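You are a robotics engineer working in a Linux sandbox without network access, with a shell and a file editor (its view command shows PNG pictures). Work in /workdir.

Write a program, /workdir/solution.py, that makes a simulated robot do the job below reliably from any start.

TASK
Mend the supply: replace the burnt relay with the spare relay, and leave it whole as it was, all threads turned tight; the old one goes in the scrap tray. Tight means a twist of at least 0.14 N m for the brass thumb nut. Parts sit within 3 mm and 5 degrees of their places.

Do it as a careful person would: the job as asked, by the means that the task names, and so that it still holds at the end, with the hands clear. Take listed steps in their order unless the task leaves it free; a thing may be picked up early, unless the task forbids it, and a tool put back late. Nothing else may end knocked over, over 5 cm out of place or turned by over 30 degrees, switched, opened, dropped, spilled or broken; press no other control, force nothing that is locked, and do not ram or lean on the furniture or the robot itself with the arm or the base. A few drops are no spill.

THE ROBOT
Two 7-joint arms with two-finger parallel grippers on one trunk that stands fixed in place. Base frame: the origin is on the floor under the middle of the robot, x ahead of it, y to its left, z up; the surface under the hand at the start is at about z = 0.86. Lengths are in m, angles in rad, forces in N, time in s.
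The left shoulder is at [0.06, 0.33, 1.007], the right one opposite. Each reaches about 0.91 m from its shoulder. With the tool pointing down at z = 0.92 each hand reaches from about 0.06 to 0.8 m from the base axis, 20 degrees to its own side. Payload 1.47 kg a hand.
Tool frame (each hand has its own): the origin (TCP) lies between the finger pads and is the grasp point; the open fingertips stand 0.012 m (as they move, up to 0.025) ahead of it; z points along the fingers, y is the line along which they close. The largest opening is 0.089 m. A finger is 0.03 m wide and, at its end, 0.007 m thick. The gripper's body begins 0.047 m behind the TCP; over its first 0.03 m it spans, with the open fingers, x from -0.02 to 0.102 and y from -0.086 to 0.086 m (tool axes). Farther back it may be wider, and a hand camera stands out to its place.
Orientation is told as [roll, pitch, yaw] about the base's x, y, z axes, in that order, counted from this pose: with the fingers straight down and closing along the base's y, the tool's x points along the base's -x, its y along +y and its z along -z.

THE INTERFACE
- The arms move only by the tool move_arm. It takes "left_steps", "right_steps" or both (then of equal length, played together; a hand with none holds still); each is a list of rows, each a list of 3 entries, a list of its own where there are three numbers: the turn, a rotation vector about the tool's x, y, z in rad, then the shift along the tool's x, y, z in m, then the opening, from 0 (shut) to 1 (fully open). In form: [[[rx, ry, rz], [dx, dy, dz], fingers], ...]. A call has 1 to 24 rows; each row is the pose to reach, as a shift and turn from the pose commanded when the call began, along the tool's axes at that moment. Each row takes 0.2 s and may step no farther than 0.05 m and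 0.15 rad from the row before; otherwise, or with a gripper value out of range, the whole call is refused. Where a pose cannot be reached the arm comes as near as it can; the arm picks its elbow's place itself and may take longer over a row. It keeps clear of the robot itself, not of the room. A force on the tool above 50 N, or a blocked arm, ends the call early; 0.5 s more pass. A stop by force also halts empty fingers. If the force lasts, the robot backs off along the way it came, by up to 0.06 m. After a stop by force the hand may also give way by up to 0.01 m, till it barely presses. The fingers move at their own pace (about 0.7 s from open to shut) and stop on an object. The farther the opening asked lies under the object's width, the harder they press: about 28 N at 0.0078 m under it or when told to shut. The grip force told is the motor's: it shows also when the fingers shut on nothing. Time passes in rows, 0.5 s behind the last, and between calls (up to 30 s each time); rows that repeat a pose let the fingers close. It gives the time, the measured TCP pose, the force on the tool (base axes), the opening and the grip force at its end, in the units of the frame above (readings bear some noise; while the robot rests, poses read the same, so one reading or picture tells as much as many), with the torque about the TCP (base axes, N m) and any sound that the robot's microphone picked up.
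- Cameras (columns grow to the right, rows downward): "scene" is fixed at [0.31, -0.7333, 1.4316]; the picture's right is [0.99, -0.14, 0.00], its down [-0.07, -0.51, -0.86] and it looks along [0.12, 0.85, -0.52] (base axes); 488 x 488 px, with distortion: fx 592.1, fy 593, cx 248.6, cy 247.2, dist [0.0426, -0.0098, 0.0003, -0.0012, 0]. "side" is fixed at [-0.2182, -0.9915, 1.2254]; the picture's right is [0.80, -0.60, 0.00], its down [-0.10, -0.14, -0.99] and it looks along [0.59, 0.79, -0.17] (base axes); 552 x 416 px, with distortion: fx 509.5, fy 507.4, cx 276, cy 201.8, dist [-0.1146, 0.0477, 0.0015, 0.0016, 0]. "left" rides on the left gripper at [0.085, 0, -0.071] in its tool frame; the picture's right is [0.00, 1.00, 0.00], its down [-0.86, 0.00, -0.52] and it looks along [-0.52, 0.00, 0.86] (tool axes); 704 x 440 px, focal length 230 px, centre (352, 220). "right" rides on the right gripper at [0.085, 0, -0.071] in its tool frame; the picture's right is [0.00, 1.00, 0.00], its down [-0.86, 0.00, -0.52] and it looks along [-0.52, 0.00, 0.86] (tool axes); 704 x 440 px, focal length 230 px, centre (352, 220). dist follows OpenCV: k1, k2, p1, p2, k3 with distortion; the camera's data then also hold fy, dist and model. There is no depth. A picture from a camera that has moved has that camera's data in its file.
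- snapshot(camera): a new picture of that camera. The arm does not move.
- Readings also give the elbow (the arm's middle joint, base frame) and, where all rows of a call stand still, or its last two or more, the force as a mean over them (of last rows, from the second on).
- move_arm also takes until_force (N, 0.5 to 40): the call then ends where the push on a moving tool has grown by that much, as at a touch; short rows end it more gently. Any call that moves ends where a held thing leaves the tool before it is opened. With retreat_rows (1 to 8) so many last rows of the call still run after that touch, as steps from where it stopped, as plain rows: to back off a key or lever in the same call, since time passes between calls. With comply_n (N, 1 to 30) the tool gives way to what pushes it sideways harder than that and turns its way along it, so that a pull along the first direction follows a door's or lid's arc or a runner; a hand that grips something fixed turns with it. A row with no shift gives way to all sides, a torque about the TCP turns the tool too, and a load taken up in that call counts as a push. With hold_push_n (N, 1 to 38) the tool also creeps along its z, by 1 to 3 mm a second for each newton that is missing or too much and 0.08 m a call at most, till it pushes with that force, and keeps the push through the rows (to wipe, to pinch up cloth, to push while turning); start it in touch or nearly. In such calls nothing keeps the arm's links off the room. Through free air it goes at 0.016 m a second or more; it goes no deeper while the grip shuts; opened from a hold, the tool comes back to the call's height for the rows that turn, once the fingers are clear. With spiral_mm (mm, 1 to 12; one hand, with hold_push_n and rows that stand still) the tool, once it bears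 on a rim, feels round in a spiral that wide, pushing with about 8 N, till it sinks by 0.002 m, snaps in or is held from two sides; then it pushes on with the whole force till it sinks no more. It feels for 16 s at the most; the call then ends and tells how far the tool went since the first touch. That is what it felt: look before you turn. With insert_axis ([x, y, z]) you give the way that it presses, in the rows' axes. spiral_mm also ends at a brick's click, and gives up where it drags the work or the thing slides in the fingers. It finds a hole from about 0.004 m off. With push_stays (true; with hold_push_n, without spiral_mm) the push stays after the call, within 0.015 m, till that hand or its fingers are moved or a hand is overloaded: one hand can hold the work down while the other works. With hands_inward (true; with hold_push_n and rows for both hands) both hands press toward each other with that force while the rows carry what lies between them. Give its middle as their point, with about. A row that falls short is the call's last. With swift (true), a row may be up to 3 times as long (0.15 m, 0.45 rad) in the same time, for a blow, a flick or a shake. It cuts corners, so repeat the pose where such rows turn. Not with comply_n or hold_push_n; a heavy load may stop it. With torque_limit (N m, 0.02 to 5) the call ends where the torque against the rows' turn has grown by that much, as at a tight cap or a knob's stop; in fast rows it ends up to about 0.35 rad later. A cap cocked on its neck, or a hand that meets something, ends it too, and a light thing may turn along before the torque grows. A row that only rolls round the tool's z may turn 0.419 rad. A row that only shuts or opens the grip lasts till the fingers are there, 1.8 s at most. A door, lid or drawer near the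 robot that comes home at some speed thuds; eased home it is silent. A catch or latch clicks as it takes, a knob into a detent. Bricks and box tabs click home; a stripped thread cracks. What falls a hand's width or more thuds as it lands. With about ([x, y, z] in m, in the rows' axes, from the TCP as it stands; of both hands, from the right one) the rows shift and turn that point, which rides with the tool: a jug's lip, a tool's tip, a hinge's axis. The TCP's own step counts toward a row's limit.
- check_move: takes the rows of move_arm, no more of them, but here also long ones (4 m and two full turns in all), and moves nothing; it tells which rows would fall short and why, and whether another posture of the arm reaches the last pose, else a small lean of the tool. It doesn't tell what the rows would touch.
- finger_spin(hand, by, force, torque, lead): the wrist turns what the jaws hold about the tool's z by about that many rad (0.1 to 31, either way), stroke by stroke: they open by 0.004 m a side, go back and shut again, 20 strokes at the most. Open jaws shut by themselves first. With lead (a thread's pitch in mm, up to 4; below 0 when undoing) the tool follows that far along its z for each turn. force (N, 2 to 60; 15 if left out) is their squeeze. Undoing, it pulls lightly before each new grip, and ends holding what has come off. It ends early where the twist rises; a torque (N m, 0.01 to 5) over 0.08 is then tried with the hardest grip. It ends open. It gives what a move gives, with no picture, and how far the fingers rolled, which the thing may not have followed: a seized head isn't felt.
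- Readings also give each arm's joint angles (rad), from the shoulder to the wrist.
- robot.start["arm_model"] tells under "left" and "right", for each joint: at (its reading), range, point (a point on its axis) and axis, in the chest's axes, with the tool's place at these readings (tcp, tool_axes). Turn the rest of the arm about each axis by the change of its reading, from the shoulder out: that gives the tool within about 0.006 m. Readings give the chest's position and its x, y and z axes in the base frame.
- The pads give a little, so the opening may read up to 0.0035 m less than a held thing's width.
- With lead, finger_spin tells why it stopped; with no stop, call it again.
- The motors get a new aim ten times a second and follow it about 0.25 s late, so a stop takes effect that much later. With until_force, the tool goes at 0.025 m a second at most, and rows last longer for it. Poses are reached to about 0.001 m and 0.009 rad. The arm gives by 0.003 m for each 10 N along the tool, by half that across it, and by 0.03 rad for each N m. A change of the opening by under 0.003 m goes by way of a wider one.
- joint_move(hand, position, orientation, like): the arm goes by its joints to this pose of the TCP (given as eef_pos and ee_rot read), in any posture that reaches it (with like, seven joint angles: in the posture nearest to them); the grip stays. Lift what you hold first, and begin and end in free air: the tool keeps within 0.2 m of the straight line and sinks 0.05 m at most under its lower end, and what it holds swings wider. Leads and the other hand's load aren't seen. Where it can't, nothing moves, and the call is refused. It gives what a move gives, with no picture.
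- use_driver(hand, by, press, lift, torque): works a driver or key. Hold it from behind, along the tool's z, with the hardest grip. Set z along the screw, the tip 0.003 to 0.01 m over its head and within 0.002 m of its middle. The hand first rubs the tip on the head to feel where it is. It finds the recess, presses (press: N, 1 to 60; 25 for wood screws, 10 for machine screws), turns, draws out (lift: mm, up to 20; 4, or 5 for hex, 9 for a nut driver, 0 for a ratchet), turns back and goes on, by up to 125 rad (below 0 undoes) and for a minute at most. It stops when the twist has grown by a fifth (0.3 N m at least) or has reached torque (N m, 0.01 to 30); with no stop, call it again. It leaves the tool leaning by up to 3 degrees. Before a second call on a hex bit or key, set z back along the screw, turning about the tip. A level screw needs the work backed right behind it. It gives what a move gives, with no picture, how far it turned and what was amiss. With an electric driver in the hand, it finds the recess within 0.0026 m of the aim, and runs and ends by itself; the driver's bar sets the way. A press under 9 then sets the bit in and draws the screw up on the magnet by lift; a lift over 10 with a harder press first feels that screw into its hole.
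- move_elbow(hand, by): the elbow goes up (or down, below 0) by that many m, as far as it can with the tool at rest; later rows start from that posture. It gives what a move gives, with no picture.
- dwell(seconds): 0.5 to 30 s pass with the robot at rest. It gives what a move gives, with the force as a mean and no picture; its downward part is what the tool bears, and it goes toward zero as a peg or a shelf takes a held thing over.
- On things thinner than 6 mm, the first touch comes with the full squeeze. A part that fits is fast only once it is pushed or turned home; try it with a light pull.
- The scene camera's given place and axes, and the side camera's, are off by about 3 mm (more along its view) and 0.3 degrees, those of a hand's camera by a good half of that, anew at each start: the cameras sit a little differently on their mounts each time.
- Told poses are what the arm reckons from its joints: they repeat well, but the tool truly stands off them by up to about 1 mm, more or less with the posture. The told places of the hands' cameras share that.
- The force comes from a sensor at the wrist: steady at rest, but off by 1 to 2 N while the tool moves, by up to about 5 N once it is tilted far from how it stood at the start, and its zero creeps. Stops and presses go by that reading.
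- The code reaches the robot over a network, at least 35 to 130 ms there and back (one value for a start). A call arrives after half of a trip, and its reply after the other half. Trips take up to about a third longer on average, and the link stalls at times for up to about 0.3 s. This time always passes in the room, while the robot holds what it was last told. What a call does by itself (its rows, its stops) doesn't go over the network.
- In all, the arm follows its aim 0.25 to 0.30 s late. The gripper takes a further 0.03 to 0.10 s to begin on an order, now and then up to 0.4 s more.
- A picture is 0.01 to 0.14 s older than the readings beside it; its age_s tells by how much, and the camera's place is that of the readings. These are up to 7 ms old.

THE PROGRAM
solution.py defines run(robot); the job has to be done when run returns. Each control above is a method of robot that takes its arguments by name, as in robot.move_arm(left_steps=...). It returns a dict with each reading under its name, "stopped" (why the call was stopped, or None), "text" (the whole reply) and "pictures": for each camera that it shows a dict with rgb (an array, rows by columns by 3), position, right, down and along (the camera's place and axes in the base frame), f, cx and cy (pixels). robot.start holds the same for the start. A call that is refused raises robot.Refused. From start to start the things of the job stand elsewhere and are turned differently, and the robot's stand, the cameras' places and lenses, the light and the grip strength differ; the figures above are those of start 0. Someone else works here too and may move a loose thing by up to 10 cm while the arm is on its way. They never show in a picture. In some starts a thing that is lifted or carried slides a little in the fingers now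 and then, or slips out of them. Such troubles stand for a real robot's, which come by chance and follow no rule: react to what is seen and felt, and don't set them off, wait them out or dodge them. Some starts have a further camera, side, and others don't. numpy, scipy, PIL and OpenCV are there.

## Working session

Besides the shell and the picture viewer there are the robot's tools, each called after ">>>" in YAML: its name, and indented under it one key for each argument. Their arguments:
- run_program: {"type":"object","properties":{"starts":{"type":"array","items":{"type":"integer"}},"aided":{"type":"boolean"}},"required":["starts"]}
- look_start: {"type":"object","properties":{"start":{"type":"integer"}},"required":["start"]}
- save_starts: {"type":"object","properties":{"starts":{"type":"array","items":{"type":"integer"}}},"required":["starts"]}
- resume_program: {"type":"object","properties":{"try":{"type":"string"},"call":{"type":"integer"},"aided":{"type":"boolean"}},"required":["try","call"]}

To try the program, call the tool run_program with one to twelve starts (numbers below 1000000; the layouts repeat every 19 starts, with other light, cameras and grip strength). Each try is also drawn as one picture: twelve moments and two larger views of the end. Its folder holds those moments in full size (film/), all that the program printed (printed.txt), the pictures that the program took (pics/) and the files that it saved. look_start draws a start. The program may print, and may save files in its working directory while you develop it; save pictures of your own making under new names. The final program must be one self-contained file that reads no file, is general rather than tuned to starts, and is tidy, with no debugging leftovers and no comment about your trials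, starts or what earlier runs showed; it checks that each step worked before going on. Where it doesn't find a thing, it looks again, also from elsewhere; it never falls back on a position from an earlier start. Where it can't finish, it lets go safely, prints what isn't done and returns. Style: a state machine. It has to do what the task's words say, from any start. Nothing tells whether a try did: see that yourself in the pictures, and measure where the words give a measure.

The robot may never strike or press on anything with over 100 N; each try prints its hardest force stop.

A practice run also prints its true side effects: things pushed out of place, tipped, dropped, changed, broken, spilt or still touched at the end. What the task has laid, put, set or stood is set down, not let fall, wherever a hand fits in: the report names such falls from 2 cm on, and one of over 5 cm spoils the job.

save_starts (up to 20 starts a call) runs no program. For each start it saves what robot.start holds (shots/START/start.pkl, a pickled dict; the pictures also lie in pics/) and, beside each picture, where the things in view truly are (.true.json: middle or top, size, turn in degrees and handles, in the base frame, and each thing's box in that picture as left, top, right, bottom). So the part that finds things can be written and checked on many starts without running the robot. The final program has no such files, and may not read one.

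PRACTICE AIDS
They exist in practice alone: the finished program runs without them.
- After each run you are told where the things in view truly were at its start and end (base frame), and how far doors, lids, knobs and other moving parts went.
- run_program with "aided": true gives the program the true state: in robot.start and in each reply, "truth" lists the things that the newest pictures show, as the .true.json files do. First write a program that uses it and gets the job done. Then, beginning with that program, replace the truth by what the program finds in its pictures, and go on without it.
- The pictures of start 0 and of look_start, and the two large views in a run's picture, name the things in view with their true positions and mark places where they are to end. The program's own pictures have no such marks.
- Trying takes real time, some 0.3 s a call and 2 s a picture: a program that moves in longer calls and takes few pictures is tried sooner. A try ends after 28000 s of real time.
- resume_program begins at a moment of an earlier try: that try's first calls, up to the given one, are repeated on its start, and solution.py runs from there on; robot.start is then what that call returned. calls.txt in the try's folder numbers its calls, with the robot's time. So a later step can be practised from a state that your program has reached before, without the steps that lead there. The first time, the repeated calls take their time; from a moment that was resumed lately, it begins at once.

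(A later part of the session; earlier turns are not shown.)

```bash
cd /workdir && cat src/h_job.py; cat dev/wrap.py dev/drop.sh
```

```text
# -------------------------------------------------------------------- the job

END_TWIST = 2.6             # of the wrist, at either end of a stroke at a nut
NUT_GAP = 0.034             # the opening with which the fingers pass round a nut
THREAD_START = 0.005        # how high a nut sits over its seat before its thread takes
TIGHT = 0.14                # N m


class State(Enum):
    SURVEY = auto()
    RECOVER = auto()
    UNDO_NUT = auto()
    PARK_NUT = auto()
    LIFT_COVER = auto()
    PARK_COVER = auto()
    FIND_SOCKET = auto()
    PULL_RELAY = auto()
    SCRAP_RELAY = auto()
    TURN_UP = auto()
    PLUG_SPARE = auto()
    FIT_COVER = auto()
    START_NUT = auto()
    TIGHTEN_NUT = auto()
    INSPECT = auto()
    DONE = auto()


class Job(Workbench):
    """The state machine.  Each state is a method that works on one part.

    The next state follows from what is known of the parts, so that the job goes on
    from the right step when one of them has slipped or has been moved.
    """

    MOST_VISITS = 16        # to one state
    MOST_SETBACKS = {State.RECOVER: 2}      # in a row; 5 in the other states

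    def __init__(self, robot):
        super().__init__(robot)
        self.first_views = [arm.view(robot.start["pictures"][arm.name]) for arm in self.arms]
        self.first_views.append(View(robot.start["pictures"]["scene"]))
        self.socket_found = self.inspected = False

    def run(self):
        visits, setbacks = Counter(), Counter()
        while True:
            state, part = self.next_state()
            visits[state] += 1
            if (state is State.DONE or visits[state] > self.MOST_VISITS
                    or setbacks[state] >= self.MOST_SETBACKS.get(state, 5)):
                break
            try:
                getattr(self, state.name.lower())(part)
                setbacks[state] = 0
            except Setback as setback:
                setbacks[state] += 1
                print(f"{state.name}: {setback}.")
        self.finish()

    def next_state(self):
        """The state to enter, and the part that it works on."""
        if self.cover_place is None:
            return State.SURVEY, None
        for part in self.parts:
            if part.status is Status.LOST:
                return State.RECOVER, part
        nuts = sorted(self.nuts, key=lambda nut: (
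            nut.status is not Status.HELD, self.arm_for(nut) is not self.active))
        if self.spare.status is not Status.FITTED:
            return self.opening_state(nuts)
        return self.closing_state(nuts)

    def opening_state(self, nuts):
        for nut in nuts:
            if self.in_the_way(nut):
                return State.PARK_NUT, nut
        for nut in nuts:
            if nut.status is Status.FITTED:
                return State.UNDO_NUT, nut
        if self.closed:
            return State.LIFT_COVER, self.cover
        if self.in_the_way(self.cover):
            return State.PARK_COVER, self.cover
        if not self.socket_found:
            return State.FIND_SOCKET, None
        if self.burnt.status is Status.FITTED:
            return State.PULL_RELAY, self.burnt
        if self.burnt.status is not Status.SCRAPPED:
            return State.SCRAP_RELAY, self.burnt
        return (State.TURN_UP if self.turner(self.spare) else State.PLUG_SPARE), self.spare

    def closing_state(self, nuts):
        if not self.closed:
            return State.FIT_COVER, self.cover
        for nut in nuts:
            if nut.status is Status.FITTED and not nut.tight:
                return State.TIGHTEN_NUT, nut
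        for nut in nuts:
            if nut.status is not Status.FITTED:
                return (State.TURN_UP if self.turner(nut) else State.START_NUT), nut
        if self.burnt.status is not Status.SCRAPPED:
            return State.SCRAP_RELAY, self.burnt
        return (State.DONE if self.inspected else State.INSPECT), None

    def in_the_way(self, part):
        """Whether a part that has been taken off is still to be put aside."""
        if part.status is not Status.LOOSE:
            return part.status is Status.HELD
        if self.closed and gap_to(self.cover_place, COVER, part.centre) < 0.045:
            return True
        points = carry(part.pose, part.kind.shape.corners)
        return part.bottom > BENCH + 0.012 or gap_to(self.supply, CASE, points).min() < 0.005

    def turner(self, part):
        """The arm that can turn up a part from where it lies, if there is one."""
        if part.status is Status.LOOSE and part.quarters:
            return next((arm for arm in self.arms if self.can_turn(part, arm, part.pose)), None)
        return None

    # The states.

    def survey(self, _):
        views = self.first_views
        self.find_supply(views)
        for part in (self.tray, self.spare):
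            self.find_standing(part, views)
        for view in views:
            self.add_to_map(view)
        arm, grasp = self.choose_grasp(self.cover, [self.cover.pose])
        self.look_at_supply(self.engage(arm))
        self.cover_place = self.free_place(self.cover, arm, grasp, arm)

    def recover(self, part):
        """Find a lost part, and see whether it has fallen onto its seat or into the tray."""
        part.pose, part.status, part.just_found = self.locate(part), Status.LOOSE, True
        if part is not self.cover and math.dist(part.pose[:3, 3], self.seat_of(part)[:3, 3]) < 0.03:
            with suppress(Setback):
                self.over_case(self.active, self.active.tool)
                self.look_at_supply(self.active)
        off = inverse(self.seat_of(part)) @ part.pose
        square = part in self.nuts or abs(wrap(yaw_of(off), math.pi)) < 0.05
        if (square and off[2, 2] > 0.997 and math.hypot(*off[:2, 3]) < 0.003
                and -0.004 < off[2, 3] < part.SEAT_PLAY):
            part.pose, part.status = self.seat_of(part), Status.FITTED
            if part in self.nuts:
                part.rise, part.tight = np.clip(off[2, 3], 0.0, THREAD_START), False
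        elif part is self.burnt and self.in_tray(part):
            part.status = Status.SCRAPPED

    def undo_nut(self, nut):
        arm = self.round_nut(nut)
        nut.tight = False
        for _ in range(16):
            self.stroke(arm, nut, -1, 0.0)
            if nut.rise > 0.9 * THREAD_START:
                arm.take(nut, levelled(arm.tool, nut.pose[2, 3] + THREAD_START))
                if arm.draw_out(0.015, 4.0):
                    return
                self.leave_on_stud(arm)
            self.wind_back(arm, -1)
        raise Setback("the nut does not come off")

    def park_nut(self, nut):
        arm = self.holder(nut) or self.grip(nut, [nut.pose])
        self.put_aside(arm, self.arm_for(nut))

    def lift_cover(self, cover):
        self.grip(cover, either_way(self.cover_place))

    def park_cover(self, cover):
        arm = self.holder(cover) or self.grip(cover, either_way(self.cover_place))
        self.put_aside(arm, arm)

    def find_socket(self, _):
        """Turn the supply's frame so that x points to the green board, which has the socket."""
        arm = self.engage(self.nearest_arm(self.supply[:2, 3]))
        above = min(either_way(self.supply @ level(0, 0, 0.18, math.pi / 2) @ DOWN),
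                    key=lambda tool: tool[0, 0] + 9 * (abs(arm.twist(tool)) > FULL_TWIST))
        arm.travel(arm.within_reach(above @ pose((-0.04, 0, 0))))
        view = self.look_at_supply(arm)
        board = Grid((0.012, -0.03), (0.07, 0.04), 0.003).points.reshape(-1, 2)
        green = []
        for side in (1, -1):
            pixels = view.project(carry(self.supply, raised(board * side, 0.007)))
            green.append(is_green(sample(view.rgb, pixels)).mean())
        if max(green) < 0.05 + 2 * min(green):
            raise Setback("the board with the socket is not to be seen")
        if green[1] > green[0]:
            self.supply = self.supply @ HALF_TURN
            self.nuts[0].seat, self.nuts[1].seat = self.nuts[1].seat, self.nuts[0].seat
        self.place_supply(self.supply)
        self.socket_found = True

    def pull_relay(self, relay):
        self.grip(relay, self.places_in_tray(relay))

    def scrap_relay(self, relay):
        arm, place = self.fetch(relay, self.places_in_tray(relay))
        if arm:
            self.skirt_case(arm, place)
            arm.hover(place @ arm.grasp)
            before = self.tray.pose
            self.look_at(self.tray, arm)
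            self.land(arm, shifted(place, *(self.tray.pose - before)[:2, 3]))
            self.check_tray(arm)

    def turn_up(self, part):
        """Give a part that is tipped over a quarter turn toward standing upright."""
        arm = self.engage(self.turner(part))
        grasp, turned = part.tipping(arm.azimuth(pose(part.centre)))
        arm.set_fingers(self.opening_for(part, grasp))
        arm.hover(part.pose @ grasp)
        self.pick_up(arm, part, grasp)
        arm.rise(0.017)
        arm.move(shifted(turned @ arm.grasp, z=0.035))
        self.land(arm, turned)
        part.status = Status.LOST

    def plug_spare(self, spare):
        arm, goal = self.fetch(spare, either_way(self.seat_of(spare)))
        if not arm:
            return
        way_round = inverse(self.seat_of(spare)) @ goal
        self.over_case(arm, goal @ arm.grasp)
        self.look_at_supply(arm)
        seated = self.seat_of(spare) @ way_round @ arm.grasp
        arm.move(at_height(seated, HOVER + 0.01))
        self.offer(arm, seated)
        home = arm.snap_in(34.0) or arm.feel_round(28.0, 4.0)
        if not home or arm.tool[2, 3] - seated[2, 3] > PINS:
            arm.rise(0.02, 0.002)
            self.start_afresh(arm, "the spare relay did not go into its socket")
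        self.let_go(arm, Status.FITTED)
        self.over_case(arm, arm.tool)
        if self.height_over_seat(spare, self.look_at_supply(arm)) > spare.SEAT_PLAY:
            spare.status = Status.LOST
            raise Setback("the spare relay is not seen to be home")

    def fit_cover(self, cover):
        arm, goal = self.fetch(cover, either_way(self.seat_of(cover)))
        if not arm:
            return
        way_round = inverse(self.seat_of(cover)) @ goal
        above = at_height(goal @ arm.grasp, HOVER + 0.035)
        beside = min((above @ pose((0, side * 0.17, 0)) for side in (-1, 1)),
                     key=lambda tool: tool[0, 3] + 9 * (abs(arm.twist(tool)) > FULL_TWIST))
        arm.travel(arm.within_reach(beside))
        self.look_at_supply(arm)
        arm.hover(self.seat_of(cover) @ way_round @ arm.grasp)
        self.look_at_load(arm)
        seated = self.seat_of(cover) @ way_round @ arm.grasp
        self.offer(arm, seated)
        if arm.tool[2, 3] - seated[2, 3] > 0.007:
            arm.feel_round(5.0, 4.0)
        proud = arm.tool[2, 3] - seated[2, 3]
        if proud > 0.007:
            arm.rise(0.018, 0.003)
            self.start_afresh(arm, "the cover did not go over the studs")
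        self.let_go(arm, Status.FITTED if proud < 0.002 else Status.LOST)
        if self.closed:
            self.look_at_supply(arm)

    def start_nut(self, nut):
        arm = self.arm_for(nut)
        over = self.over_stud(arm, nut)
        goals = [levelled(over, self.seat_of(nut)[2, 3]) @ level(0, 0, 0, turn)
                 for turn in np.arange(16) * math.pi / 8]
        arm, _ = self.fetch(nut, goals)
        if not arm:
            return
        arm.hover(self.over_stud(arm, nut))
        self.look_at_supply(arm)
        seated = level(*self.seat_of(nut)[:3, 3], yaw_of(arm.held)) @ arm.grasp
        self.offer(arm, seated)
        lengthways = self.supply[:3, 0]
        caught = arm.is_caught(lengthways) or arm.feel_round(4.0, 4.0) or arm.is_caught(lengthways)
        if not caught or abs(arm.tool[2, 3] - seated[2, 3] - THREAD_START) > 0.006:
            arm.rise(0.018, 0.003)
            self.start_afresh(arm, "the nut did not go onto its stud")
        self.leave_on_stud(arm)
        nut.rise = THREAD_START
        self.stroke(arm, nut, 1, 0.0, hold_push_n=4.0)
        arm.set_fingers(NUT_GAP)

    def tighten_nut(self, nut):
        arm = self.round_nut(nut)
        stops = 0
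        for _ in range(11):
            self.wind_back(arm, 1)
            stopped = self.stroke(arm, nut, 1, 2 * NUT_RADIUS - 0.0035, torque_limit=0.08)
            stops = stops + 1 if stopped else 0
            if stops == 2:
                break
        self.wind_back(arm, 0)
        arm.call("finger_spin", hand=arm.name, by=4.0, lead=1000 * PITCH, torque=0.24)
        borne = self.twist_borne(arm)
        arm.hover(self.over_stud(arm, nut))
        height = min(nut.rise, self.height_over_seat(nut, self.look_at_supply(arm)))
        if height > 0.0025 or borne < TIGHT + 0.01:
            nut.status = Status.LOST
            raise Setback(f"the nut bears {borne:.2f} N m, {1000 * height:.1f} mm over its seat")
        print(f"A nut is on its seat and bears a twist of {borne:.2f} N m.")
        nut.tight = True

    def inspect(self, _):
        """See that the burnt relay is still in the tray."""
        arm = self.engage(self.looking_arm(self.tray.pose[:2, 3]))
        arm.hover(arm.with_twist(self.tray.pose[:3, 3], np.sign(arm.shoulder[1]) * END_TWIST))
        self.look_at(self.tray, arm)
        self.check_tray(arm)
        self.inspected = True

    def finish(self):
        """Put what is held aside or else back, take the hands away, and tell what is not done."""
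        for arm in self.arms:
            with suppress(Setback):
                if arm.load:
                    self.put_aside(arm, arm)
        for arm in sorted(self.arms, key=lambda arm: arm is not self.active):
            with suppress(Setback):
                if arm.load:
                    arm.hover(arm.source)
                    self.land(arm, arm.source @ inverse(arm.grasp))
                arm.set_fingers(max(arm.opening, arm.width + LEAST_ROOM))
                arm.park()
        steps = {"the burnt relay is not in the scrap tray": self.burnt.status is Status.SCRAPPED,
                 "the spare relay is not plugged in": self.spare.status is Status.FITTED,
                 "the cover is not on": self.closed,
                 "a thumb nut is not tight": all(nut.tight for nut in self.nuts)}
        undone = [words for words, done in steps.items() if not done]
        print(f"Not done: {'; '.join(undone)}." if undone else "The supply is mended.")

    # What the states have in common.

    def arm_for(self, nut):
        """The arm that works at a nut's stud."""
        return self.nearest_arm(self.seat_of(nut)[:2, 3])

    def over_stud(self, arm, nut):
        """The hand's pose above a nut's seat, with the camera over the cover to see its slots."""
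        seat = self.seat_of(nut)
        outward = seat[:2, 3] - self.supply[:2, 3]
        tool = level(*seat[:2, 3], HOVER, math.atan2(outward[1], outward[0])) @ DOWN
        return arm.with_twist(tool[:3, 3], np.clip(arm.twist(tool), -END_TWIST, END_TWIST))

    def round_nut(self, nut):
        """Bring the open fingers round a nut that is on its stud."""
        arm = self.engage(self.arm_for(nut))
        if arm.strain(self.over_stud(arm, nut)) == math.inf:
            raise Setback("a nut is out of reach")
        arm.set_fingers(NUT_GAP)
        arm.travel(self.over_stud(arm, nut))
        self.look_at_supply(arm)
        grip = nut.pose[2, 3] + nut.GRIP + np.clip(nut.rise, 0.0005, THREAD_START)
        target = at_height(self.over_stud(arm, nut), grip)
        if not self.descend(arm, shifted(target, z=0.005)):
            raise Setback("something bars the way to the nut")
        arm.ease_to(target)
        return arm

    def leave_on_stud(self, arm):
        nut = arm.unload(Status.FITTED)
        nut.pose = self.seat_of(nut)

    def stroke(self, arm, nut, way, opening, **options):
        """Turn a nut as far as the wrist goes: clockwise if way is 1, back if it is -1."""
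        arm.set_fingers(opening)
        if not max(opening + 0.001, 2 * NUT_RADIUS - 0.004) < arm.width < 2 * NUT_RADIUS + 0.002:
            arm.set_fingers(NUT_GAP)
            nut.status = Status.LOST
            raise Setback("the fingers did not close on the nut")
        before = arm.twist(arm.tool)
        angle = before + way * END_TWIST
        stopped = arm.roll(angle, PITCH * angle / (2 * math.pi), **options)["stopped"]
        nut.rise += PITCH * (arm.twist(arm.tool) - before) / (2 * math.pi)
        return stopped

    def wind_back(self, arm, way):
        arm.set_fingers(NUT_GAP)
        arm.roll(arm.twist(arm.tool) - way * END_TWIST)

    def twist_borne(self, arm):
        """Turn on a nut in small steps, and return the greatest twist that it stands against."""
        arm.rest()
        zero, borne = arm.twisting, 0.0
        arm.set_fingers(0.0)
        for _ in range(12):
            arm.roll(0.04)
            borne = max(borne, arm.twisting - zero)
            if borne > TIGHT + 0.05:
                break
        arm.set_fingers(NUT_GAP)
        return borne

    def height_over_seat(self, part, view):
        fit = part.kind.near(view, part.pose, 0.0, 0.0, (0.0005, 0.0005, 0.01, 1e-6, 1e-6, 0.02))
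        return fit.pose[2, 3] - part.pose[2, 3] if fit else math.inf

    def places_in_tray(self, part):
        lies = [part.kind.shape.lie(part.quarters, k * math.pi / 2) for k in range(4)]
        return [level(*self.tray.pose[:2, 3], BENCH + TRAY_FLOOR, k * math.pi / 4) @ lie
                for k in range(8) for lie in lies]

    def in_tray(self, part):
        inside = gap_to(self.tray.pose, np.subtract(TRAY, 0.02), part.centre) == 0
        return inside and part.bottom < BENCH + TRAY_FLOOR + 0.004

    def check_tray(self, arm):
        """See whether something lies in the tray; if not, the burnt relay is lost."""
        view = arm.look()
        floor = Grid((-0.045, -0.032), (0.046, 0.033), 0.002).points.reshape(-1, 2)
        pixels = view.project(carry(self.tray.pose, raised(floor, 0.02)))
        filled = view.sees(pixels) & ~is_red(sample(view.rgb, pixels))
        self.burnt.status = Status.SCRAPPED if filled.sum() > 60 else Status.LOST
        if self.burnt.status is Status.LOST:
            raise Setback("the burnt relay is not in the tray")


def run(robot):
    Job(robot).run()


# ===== development wrapper (not part of the final program) =====
import sys as _sys, json as _json, traceback as _tb, time as _time, pickle as _pickle
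_LOG = None
def _log(*a):
    print(*a, file=_LOG, flush=True)
def _sh(T): return f"[{T[0,3]:.4f} {T[1,3]:.4f} {T[2,3]:.4f} yaw {math.degrees(yaw_of(T)):.2f} tilt {math.degrees(tilt_of(T)):.2f}]"
class _Proxy:
    def __init__(s, robot):
        s.r = robot; s.start = robot.start; s.Refused = robot.Refused; s.truth = {}; s.n = 0; s.pics = 0; s.clock = 0; s.job = None; s.part = None; s.after = None
        s.note(robot.start)
    def note(s, r):
        seen = {}
        for t in r.get('truth') or []:
            seen.setdefault(t['name'], []).append(t)
        for name, ts in seen.items():
            if name in ('scrap', 'supply leaflet', 'black tool tray'): continue
            now = [(t['centre'], t['yaw'], t['tilt']) for t in ts]
            s.truth[name] = now
    def __getattr__(s, name):
        f = getattr(s.r, name)
        def call(**k):
            try: r = f(**k)
            except s.Refused as e:
                _log('   REFUSED', name, e); raise
            s.n += 1; s.clock = r.get('clock', s.clock); s.note(r)
            h = k.get('hand') or ('left' if 'left_steps' in k or k.get('camera') == 'left' else 'right')
            opt = {a: b for a, b in k.items() if a not in ('left_steps', 'right_steps', 'hand', 'like', 'position', 'orientation')}
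            if name == 'move_arm':
                last = k[h + '_steps'][-1]; opt['n'] = len(k[h + '_steps']); opt['rz'] = round(last[0][2], 3); opt['d'] = [round(1000 * x, 1) for x in last[1]]; opt['o'] = round(last[2] * 88.8, 1)
            if name == 'snapshot':
                s.pics += 1
                _log(f"  {s.n} t={s.clock} SNAP#{s.pics} {k['camera']} truth", {a[:11]: b for a, b in s.truth.items() if any(t['name'] == a for t in r.get('truth') or [])})
            elif name != 'dwell':
                _log(f"  {s.n} t={r['clock']} {name[:5]} {h[0]} {opt} p={r[h+'_eef_pos']} r={r[h+'_ee_rot']} F={r[h+'_ft_force']} M={r[h+'_moment']} w={r[h+'_gripper_width']} g={r[h+'_gripper_force']}" + (f" el={r['left_elbow'][1]}" if h == 'left' else ''))
            for ln in ([] if name == 'snapshot' else r['text'].split('\n')):
                if ln.strip() and not any(ln.startswith(x) for x in ('clock', 'left_', 'right_', 'chest', 'head pan', 'left joints', 'right joints', 'stops so far')): _log('      >', ln[:260])
            if s.clock > 1900: _log('STOPPED BY DEV LIMIT'); raise _Stop
            return s.after(name, k, r) if s.after else r
        return call
def _trace(cls, name, fmt):
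    f = getattr(cls, name)
    def g(*a, **k):
        r = f(*a, **k); _log('    ' + fmt(r, *a, **k)); return r
    setattr(cls, name, g)
_KN = {id(v): k for k, v in list(globals().items()) if isinstance(v, Kind)}
_run = run
_RESUME = None
class _Pk(_pickle.Pickler):
    def persistent_id(s, o):
        if isinstance(o, Kind): return 'g:' + _KN[id(o)]
        if isinstance(o, _Proxy): return 'robot'
        if isinstance(o, View): return 'none'
        if isinstance(o, type) and globals().get(o.__name__) is o and o.__module__ == Job.__module__: return 'g:' + o.__name__
        if isinstance(o, Status): return 's:' + o.name
def _load(blob, proxy):
    import io, base64, zlib
    class U(_pickle.Unpickler):
        def persistent_load(s, i): return proxy if i == 'robot' else None if i == 'none' else Status[i[2:]] if i[0] == 's' else globals()[i[2:]]
    return U(io.BytesIO(zlib.decompress(base64.b64decode(blob)))).load()
def _dump(job, proxy):
    import io, base64, zlib
    f = io.BytesIO(); d = dict(job.__dict__)
    for a in job.arms:
        for k in ('pictures', 'arm_model', 'truth'): a.readings.pop(k, None)
    _Pk(f).dump((d, None, proxy.n, proxy.truth))
    open(f'state_{proxy.n}.txt', 'wb').write(base64.b64encode(zlib.compress(f.getvalue())))
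class _Stop(BaseException): pass
_HOOKS = []
def run(robot):
    global _LOG, print
    _LOG = open('log.txt', 'w'); proxy = _Proxy(robot); meta = open('views.jsonl', 'w')
    _print = print
    def print(*a, file=None, **k):
        _print(*a, file=_LOG, flush=True)
        if file is None: _print(f"t={proxy.clock}", *a)
    _near = Kind.near; depth = [0]
    def near(self, view, where, *a, **k):
        fit = _near(self, view, where, *a, **k)
        if not depth[0]: _log('    near', _KN[id(self)], 'from', _sh(where), '->', f"{_sh(fit.pose)} s={fit.support:.2f} n={fit.seen:.0f} d={1000*fit.doubt:.2f}" if fit else 'NONE')
        return fit
    Kind.near = near
    _any = Kind.anywhere
    def anywhere(self, view, *a):
        depth[0] += 1
        try: return _any(self, view, *a)
        finally: depth[0] -= 1
    Kind.anywhere = anywhere
    _look = Arm.look
    def look(self):
        v = _look(self)
        meta.write(_json.dumps(dict(pic=proxy.pics, call=proxy.n, hand=self.name, width=self.width, tool=self.tool.tolist(), mount=None if self.mount is None else self.mount.tolist(), load=self.load and self.load.name, grasp=None if self.grasp is None else self.grasp.tolist(), truth=proxy.truth, state=proxy.state, part=proxy.part and proxy.part.name, supply=None if proxy.job.supply is None else proxy.job.supply.tolist())) + '\n'); meta.flush()
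        return v
    Arm.look = look
    _trace(Workbench, 'search', lambda r, s, name, *a, **k: f"search {name} -> {_sh(r)}")
    _trace(Workbench, 'locate', lambda r, s, part, *a, **k: f"locate {part.name} -> {_sh(r)} centre {np.round(carry(r, part.kind.shape.centre), 4)} axis {np.round(r[:3, 2], 2)}")
    _trace(Workbench, 'examine', lambda r, s, part, spot: f"examine {part.name} {np.round(spot, 3)} -> " + ('NONE' if r is None else _sh(r)))
    _trace(Kind, 'lying_at', lambda r, s, *a: 'lying_at ' + ('NONE' if r is None else f's={r.support:.2f} n={r.seen:.0f}'))
    _trace(Workbench, 'free_place', lambda r, s, part, *a: f"free_place {part.name} -> {_sh(r)}")
    _trace(Workbench, 'choose_grasp', lambda r, s, part, *a: f"grasp {part.name} {r[0].name} {_sh(r[1])} clear {1000 * s.clearance(part, part.pose @ r[1], r[1]):.1f}")
    _trace(Workbench, 'look_at_load', lambda r, s, arm, *a: f"load in tool {_sh(inverse(arm.grasp))}")
    _trace(Workbench, 'calibrate', lambda r, s, arm: f"mount {arm.name} {np.round(arm.mount[:3,3]*1000,2)} {np.round(turn_of(arm.mount)*1000,1)}")
    for hook in _HOOKS: hook(proxy)
    for st in State:
        if hasattr(Job, st.name.lower()):
            def mk(f, st):
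                def g(self, part):
                    proxy.state = st.name; proxy.job = self; proxy.part = part; _log(f"=== {st.name} {part and part.name} t={proxy.clock} call {proxy.n}"); _dump(self, proxy); return f(self, part)
                return g
            setattr(Job, st.name.lower(), mk(getattr(Job, st.name.lower()), st))
    if hasattr(Job, 'height_over_seat'): _trace(Job, 'height_over_seat', lambda r, s, part, *a: f"height {part.name} {1000 * r:.2f}")
    try:
        if _RESUME:
            d, name, proxy.n, proxy.truth = _load(_RESUME, proxy); job = Job.__new__(Job); job.__dict__.update(d); proxy.clock = robot.start.get('clock', 0)
            job.run()
        else: _run(proxy)
    except _Stop: pass
    except Exception:
        _log(_tb.format_exc()); _print(_tb.format_exc()[-150:])
    _log('END', proxy.clock, proxy.truth)
    if proxy.job is not None: cv2.imwrite('map.png', (np.clip(proxy.job.map.votes, 0, 5) * 50).astype(np.uint8)[::-1, ::-1])
#!/bin/bash
# drop.sh SEED STATE...   (env RES="TRY CALL")
cd /workdir; s=$1; shift
(cat dev/h_drop.py; echo "_SEED = $s; _DROPS = '$*'.split()") > /tmp/hook.py
HOOK=/tmp/hook.py ./build.sh $RES
```

```bash
cd /workdir && ls runs | grep 043; grep -n "===" runs/043_start95/log.txt | tail -25; tail -40 runs/043_start95/log.txt | cut -c1-260; cat dev/h_drop.py
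```

```text
043_start90
043_start91
043_start92
043_start93
043_start94
043_start95
043_start96
043_start97
67:=== PARK_NUT nut t=116.5 call 61
81:=== UNDO_NUT nut t=135.7 call 72
124:=== PARK_NUT nut t=214.5 call 114
136:=== LIFT_COVER cover t=229.7 call 123
149:=== PARK_COVER cover t=247.9 call 134
168:=== FIND_SOCKET None t=271.0 call 149
174:=== PULL_RELAY burnt relay t=280.6 call 154
188:=== SCRAP_RELAY burnt relay t=301.1 call 165
196:=== RECOVER burnt relay t=309.1 call 172
213:=== SCRAP_RELAY burnt relay t=331.6 call 189
243:=== PLUG_SPARE spare relay t=404.0 call 217
269:=== RECOVER spare relay t=436.0 call 241
286:=== PLUG_SPARE spare relay t=454.4 call 258
313:=== RECOVER spare relay t=522.0 call 281
330:=== TURN_UP spare relay t=542.2 call 298
348:=== PLUG_SPARE spare relay t=596.6 call 317
387:=== RECOVER spare relay t=668.3 call 355
404:=== TURN_UP spare relay t=688.7 call 372
411:=== RECOVER spare relay t=729.2 call 376
428:=== TURN_UP spare relay t=749.4 call 393
435:=== RECOVER spare relay t=789.6 call 397
452:=== TURN_UP spare relay t=809.9 call 414
459:=== RECOVER spare relay t=850.0 call 418
476:=== TURN_UP spare relay t=870.2 call 435
483:=== RECOVER spare relay t=910.7 call 439
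  430 t=865.3 joint l {} p=[0.5568, 0.0781, 1.005] r=[-0.002, -0.002, 1.899] F=[0.8, -0.7, 1.0] M=[0.11, 0.08, 0.02] w=0.0347 g=0.1 el=0.273
  432 t=866.4 SNAP#72 left truth {'bench suppl': [([0.424, -0.109, 0.898], -126.0, 0)], 'supply cove': [([0.487, -0.4, 0.871], -146.0, 0)], 'spare relay': [([0.552, 0.097, 0.87], -25.0, 90)], 'brass thumb': [([0.341, -0.03, 0.866], 104.0, 0), ([0.358, -0.222, 
  433 t=869.0 joint l {} p=[0.532, 0.089, 1.0044] r=[-0.001, -0.003, 0.394] F=[0.7, -0.5, 0.7] M=[0.09, 0.09, 0.02] w=0.0347 g=0.0 el=0.2839
  435 t=870.2 SNAP#73 left truth {'bench suppl': [([0.424, -0.109, 0.898], -126.0, 0)], 'supply cove': [([0.487, -0.4, 0.871], -146.0, 0)], 'spare relay': [([0.552, 0.097, 0.87], -25.0, 90)], 'brass thumb': [([0.341, -0.03, 0.866], 104.0, 0), ([0.358, -0.222, 
    lying_at s=0.89 n=224
    examine spare relay [0.55  0.097 0.872] -> [0.5721 0.0877 0.8703 yaw -25.24 tilt 90.00]
    locate spare relay -> [0.5721 0.0877 0.8703 yaw -25.24 tilt 90.00] centre [0.5504 0.0979 0.8703] axis [-0.9   0.43 -0.  ]
  ->LOOS tilt 90/90 z0.87 err 2
=== TURN_UP spare relay t=870.2 call 435
  436 t=901.4 move_ l {'n': 1, 'rz': 0.0, 'd': [0.0, 0.0, 0.0], 'o': np.float64(42.0)} p=[0.5322, 0.089, 1.0044] r=[-0.001, -0.003, 0.396] F=[0.7, -0.5, 0.8] M=[0.09, 0.07, 0.02] w=0.042 g=0.1 el=0.2839
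  437 t=904.8 joint l {} p=[0.536, 0.1043, 0.9846] r=[-0.009, 1.1, 2.693] F=[-0.3, 0.1, 0.1] M=[0.04, -0.06, 0.04] w=0.042 g=0.1 el=0.3082
  438 t=909.2 move_ l {'until_force': 6.0, 'n': 19, 'rz': -0.004, 'd': [-82.7, 0.0, 42.4], 'o': np.float64(42.0)} p=[0.5365, 0.1047, 0.9021] r=[-0.002, 1.098, 2.7] F=[-0.5, 0.1, 0.7] M=[0.07, -0.02, 0.05] w=0.042 g=0.1 el=0.2711
      > stopped in row 19 (left hand): the force on the tool changed by as much as was asked; the commanded pose now lies on the row's line, as far along as the tool got
  439 t=910.7 move_ l {'n': 3, 'rz': -0.0, 'd': [73.8, 0.0, -37.8], 'o': np.float64(42.0)} p=[0.5367, 0.1047, 0.9852] r=[0.014, 1.099, 2.714] F=[-0.3, 0.1, 0.1] M=[0.05, -0.06, 0.04] w=0.042 g=0.0 el=0.3091
TURN_UP: something bars the way to the spare relay.
=== RECOVER spare relay t=910.7 call 439
  440 t=910.7 SNAP#74 scene truth {'bench suppl': [([0.424, -0.109, 0.898], -126.0, 0)], 'supply cove': [([0.487, -0.4, 0.871], -146.0, 0)], 'spare relay': [([0.552, 0.097, 0.87], -25.0, 90)], 'brass thumb': [([0.341, -0.03, 0.866], 104.0, 0), ([0.358, -0.222,
  441 t=914.6 joint l {} p=[0.5718, 0.0882, 1.0999] r=[0.001, 0.002, -0.983] F=[0.7, -0.5, 0.8] M=[0.09, 0.08, 0.01] w=0.042 g=0.1 el=0.2659
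  443 t=915.7 SNAP#75 left truth {'bench suppl': [([0.424, -0.109, 0.898], -126.0, 0)], 'supply cove': [([0.487, -0.4, 0.871], -146.0, 0)], 'spare relay': [([0.552, 0.097, 0.87], -25.0, 90)], 'brass thumb': [([0.341, -0.03, 0.866], 104.0, 0), ([0.358, -0.222, 
  444 t=917.0 move_ l {'n': 1, 'rz': 0.0, 'd': [0.0, 0.0, 0.0], 'o': 35.0} p=[0.572, 0.0882, 1.0998] r=[0.002, 0.002, -0.984] F=[0.7, -0.6, 0.7] M=[0.1, 0.08, 0.01] w=0.0347 g=0.0 el=0.2659
  445 t=918.4 joint l {} p=[0.5445, 0.116, 1.005] r=[-0.002, -0.002, -1.285] F=[0.6, -0.3, 0.7] M=[0.06, 0.05, 0.01] w=0.0347 g=0.0 el=0.2891
  447 t=919.5 SNAP#76 left truth {'bench suppl': [([0.424, -0.109, 0.898], -126.0, 0)], 'supply cove': [([0.487, -0.4, 0.871], -146.0, 0)], 'spare relay': [([0.552, 0.097, 0.87], -25.0, 90)], 'brass thumb': [([0.341, -0.03, 0.866], 104.0, 0), ([0.358, -0.222, 
  448 t=922.1 joint l {} p=[0.5691, 0.1041, 1.0044] r=[0.0, -0.002, -2.786] F=[0.6, -0.6, 0.7] M=[0.1, 0.07, 0.02] w=0.0347 g=0.0 el=0.2799
  450 t=923.2 SNAP#77 left truth {'bench suppl': [([0.424, -0.109, 0.898], -126.0, 0)], 'supply cove': [([0.487, -0.4, 0.871], -146.0, 0)], 'spare relay': [([0.552, 0.097, 0.87], -25.0, 90)], 'brass thumb': [([0.341, -0.03, 0.866], 104.0, 0), ([0.358, -0.222, 
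  451 t=926.0 joint l {} p=[0.5567, 0.0782, 1.005] r=[0.0, -0.002, 1.897] F=[0.7, -0.4, 0.8] M=[0.07, 0.07, 0.03] w=0.0347 g=0.0 el=0.272
  453 t=927.1 SNAP#78 left truth {'bench suppl': [([0.424, -0.109, 0.898], -126.0, 0)], 'supply cove': [([0.487, -0.4, 0.871], -146.0, 0)], 'spare relay': [([0.552, 0.097, 0.87], -25.0, 90)], 'brass thumb': [([0.341, -0.03, 0.866], 104.0, 0), ([0.358, -0.222, 
  454 t=929.7 joint l {} p=[0.5315, 0.0894, 1.0049] r=[-0.001, -0.002, 0.401] F=[0.6, -0.4, 0.9] M=[0.08, 0.05, 0.02] w=0.0347 g=0.0 el=0.283
  456 t=930.8 SNAP#79 left truth {'bench suppl': [([0.424, -0.109, 0.898], -126.0, 0)], 'supply cove': [([0.487, -0.4, 0.871], -146.0, 0)], 'spare relay': [([0.552, 0.097, 0.87], -25.0, 90)], 'brass thumb': [([0.341, -0.03, 0.866], 104.0, 0), ([0.358, -0.222, 
    lying_at s=0.88 n=224
    examine spare relay [0.55  0.097 0.872] -> [0.5722 0.0877 0.8703 yaw -25.17 tilt 90.00]
    locate spare relay -> [0.5722 0.0877 0.8703 yaw -25.17 tilt 90.00] centre [0.5505 0.098  0.8703] axis [-0.91  0.43 -0.  ]
  ->LOOS tilt 90/90 z0.87 err 2
  457 t=961.9 move_ l {'n': 1, 'rz': 0.0, 'd': [0.0, 0.0, 0.0], 'o': 40.7} p=[0.5317, 0.0894, 1.0048] r=[-0.002, -0.002, 0.394] F=[0.3, -0.4, 0.8] M=[0.08, 0.02, 0.01] w=0.0409 g=0.1 el=0.283
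  458 t=964.5 joint l {} p=[0.4874, 0.1728, 1.0934] r=[-0.003, -0.003, 2.074] F=[0.6, -0.6, 0.6] M=[0.1, 0.06, 0.02] w=0.0409 g=0.0 el=0.3209
  459 t=967.1 joint l {} p=[0.4438, 0.2568, 1.1811] r=[0.002, 0.002, -2.489] F=[0.5, -0.6, 0.8] M=[0.09, 0.06, 0.02] w=0.0409 g=0.0 el=0.3359
  460 t=969.7 joint l {} p=[0.4002, 0.3406, 1.2695] r=[-0.002, 0.001, -0.71] F=[0.8, -0.7, 0.5] M=[0.12, 0.08, 0.01] w=0.0409 g=0.1 el=0.3289
  461 t=971.1 move_ r {'n': 1, 'rz': 0.0, 'd': [0.0, 0.0, 0.0], 'o': 41.3} p=[0.4002, -0.3399, 1.2701] r=[0.003, 0.0, 0.716] F=[1.0, 0.6, -0.4] M=[-0.1, 0.14, 0.02] w=0.0412 g=0.1
  462 t=972.0 move_ r {'n': 1, 'rz': 0.004, 'd': [0.2, 0.1, 0.1], 'o': 41.3} p=[0.4002, -0.3399, 1.2701] r=[0.003, 0.0, 0.716] F=[1.0, 0.6, -0.3] M=[-0.1, 0.14, 0.01] w=0.0412 g=0.1
Not done: the spare relay is not plugged in; the cover is not on; a thumb nut is not tight.
END 972.0 {'bench supply case': [([0.424, -0.109, 0.898], -126.0, 0)], 'supply cover': [([0.487, -0.4, 0.871], -146.0, 0)], 'spare relay': [([0.552, 0.097, 0.87], -25.0, 90)], 'brass thumb nut': [([0.341, -0.03, 0.866], 104.0, 0), ([0.358, -0.222, 0.866], -101

# forced drops: open the fingers by surprise some calls after a part has been lifted
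def _hook(proxy):
    rng = np.random.default_rng(int(abs(proxy.start['left_eef_pos'][1]) * 1e4) + int(abs(proxy.start['right_eef_pos'][0]) * 1e4) + _SEED)
    todo = list(_DROPS); wait = {}
    _call = Arm.call
    def call(self, control, **k):
        part = self.load
        key = part and next((d for d in todo if d.rstrip('@') == proxy.state), None)
        if key and control == 'move_arm' and self.tool[2, 3] > 0.965 and 'hold_push_n' not in k:
            h = self.name; rows = k[h + '_steps']; S = inverse(proxy.job.supply)
            ok = [i for i, r in enumerate(rows) if not key.endswith('@') or (np.abs(carry(S @ self.tool, r[1])[:2]) < (0.09, 0.05)).all()]
            if 'until_force' in k: ok = ok[:1]
            if key not in wait: wait[key] = rng.integers(0, 8 if key.endswith('@') else 20)
            n = wait[key]; wait[key] -= len(ok)
            if ok and (wait[key] < 0 or 'until_force' in k):
                todo.remove(key); wait.pop(key); o = (self.width + 0.008) / FULL_OPENING
                self.readings.update(self.robot.move_arm(**{h + '_steps': rows[:ok[min(n, len(ok) - 1)] + 1]}))
                self.robot.move_arm(**{h + '_steps': [[[0, 0, 0], [0, 0, 0], o]]})
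                self.readings.update(self.robot.move_arm(**{h + '_steps': [[[0, 0, 0], [0, 0, 0], 0]]}))
                _log('### DROP', key, _sh(self.held), np.round(carry(S, self.held[:3, 3]), 3))
                return _call(self, 'dwell', seconds=0.5)
        return _call(self, control, **k)
    Arm.call = call
    _rec = Job.recover
    def recover(self, part):
        try: _rec(self, part)
        finally:
            name = [n for n in proxy.truth if part.name.split()[0] in n and 'case' not in n][0]
            c = min(proxy.truth[name], key=lambda t: math.dist(t[0], part.centre))
            print(f"  ->{part.status.name[:4]} tilt {math.degrees(math.acos(min(1, max(-1, part.pose[2, 2])))):.0f}/{c[2]} z{c[0][2]} err {1000 * math.dist(c[0], part.centre):.0f}")
    Job.recover = recover
    if any(d.endswith('@') for d in _DROPS):
        def stop(self, part): self.finish(); raise _Stop
        Job.fit_cover = stop
_HOOKS.append(_hook)
```

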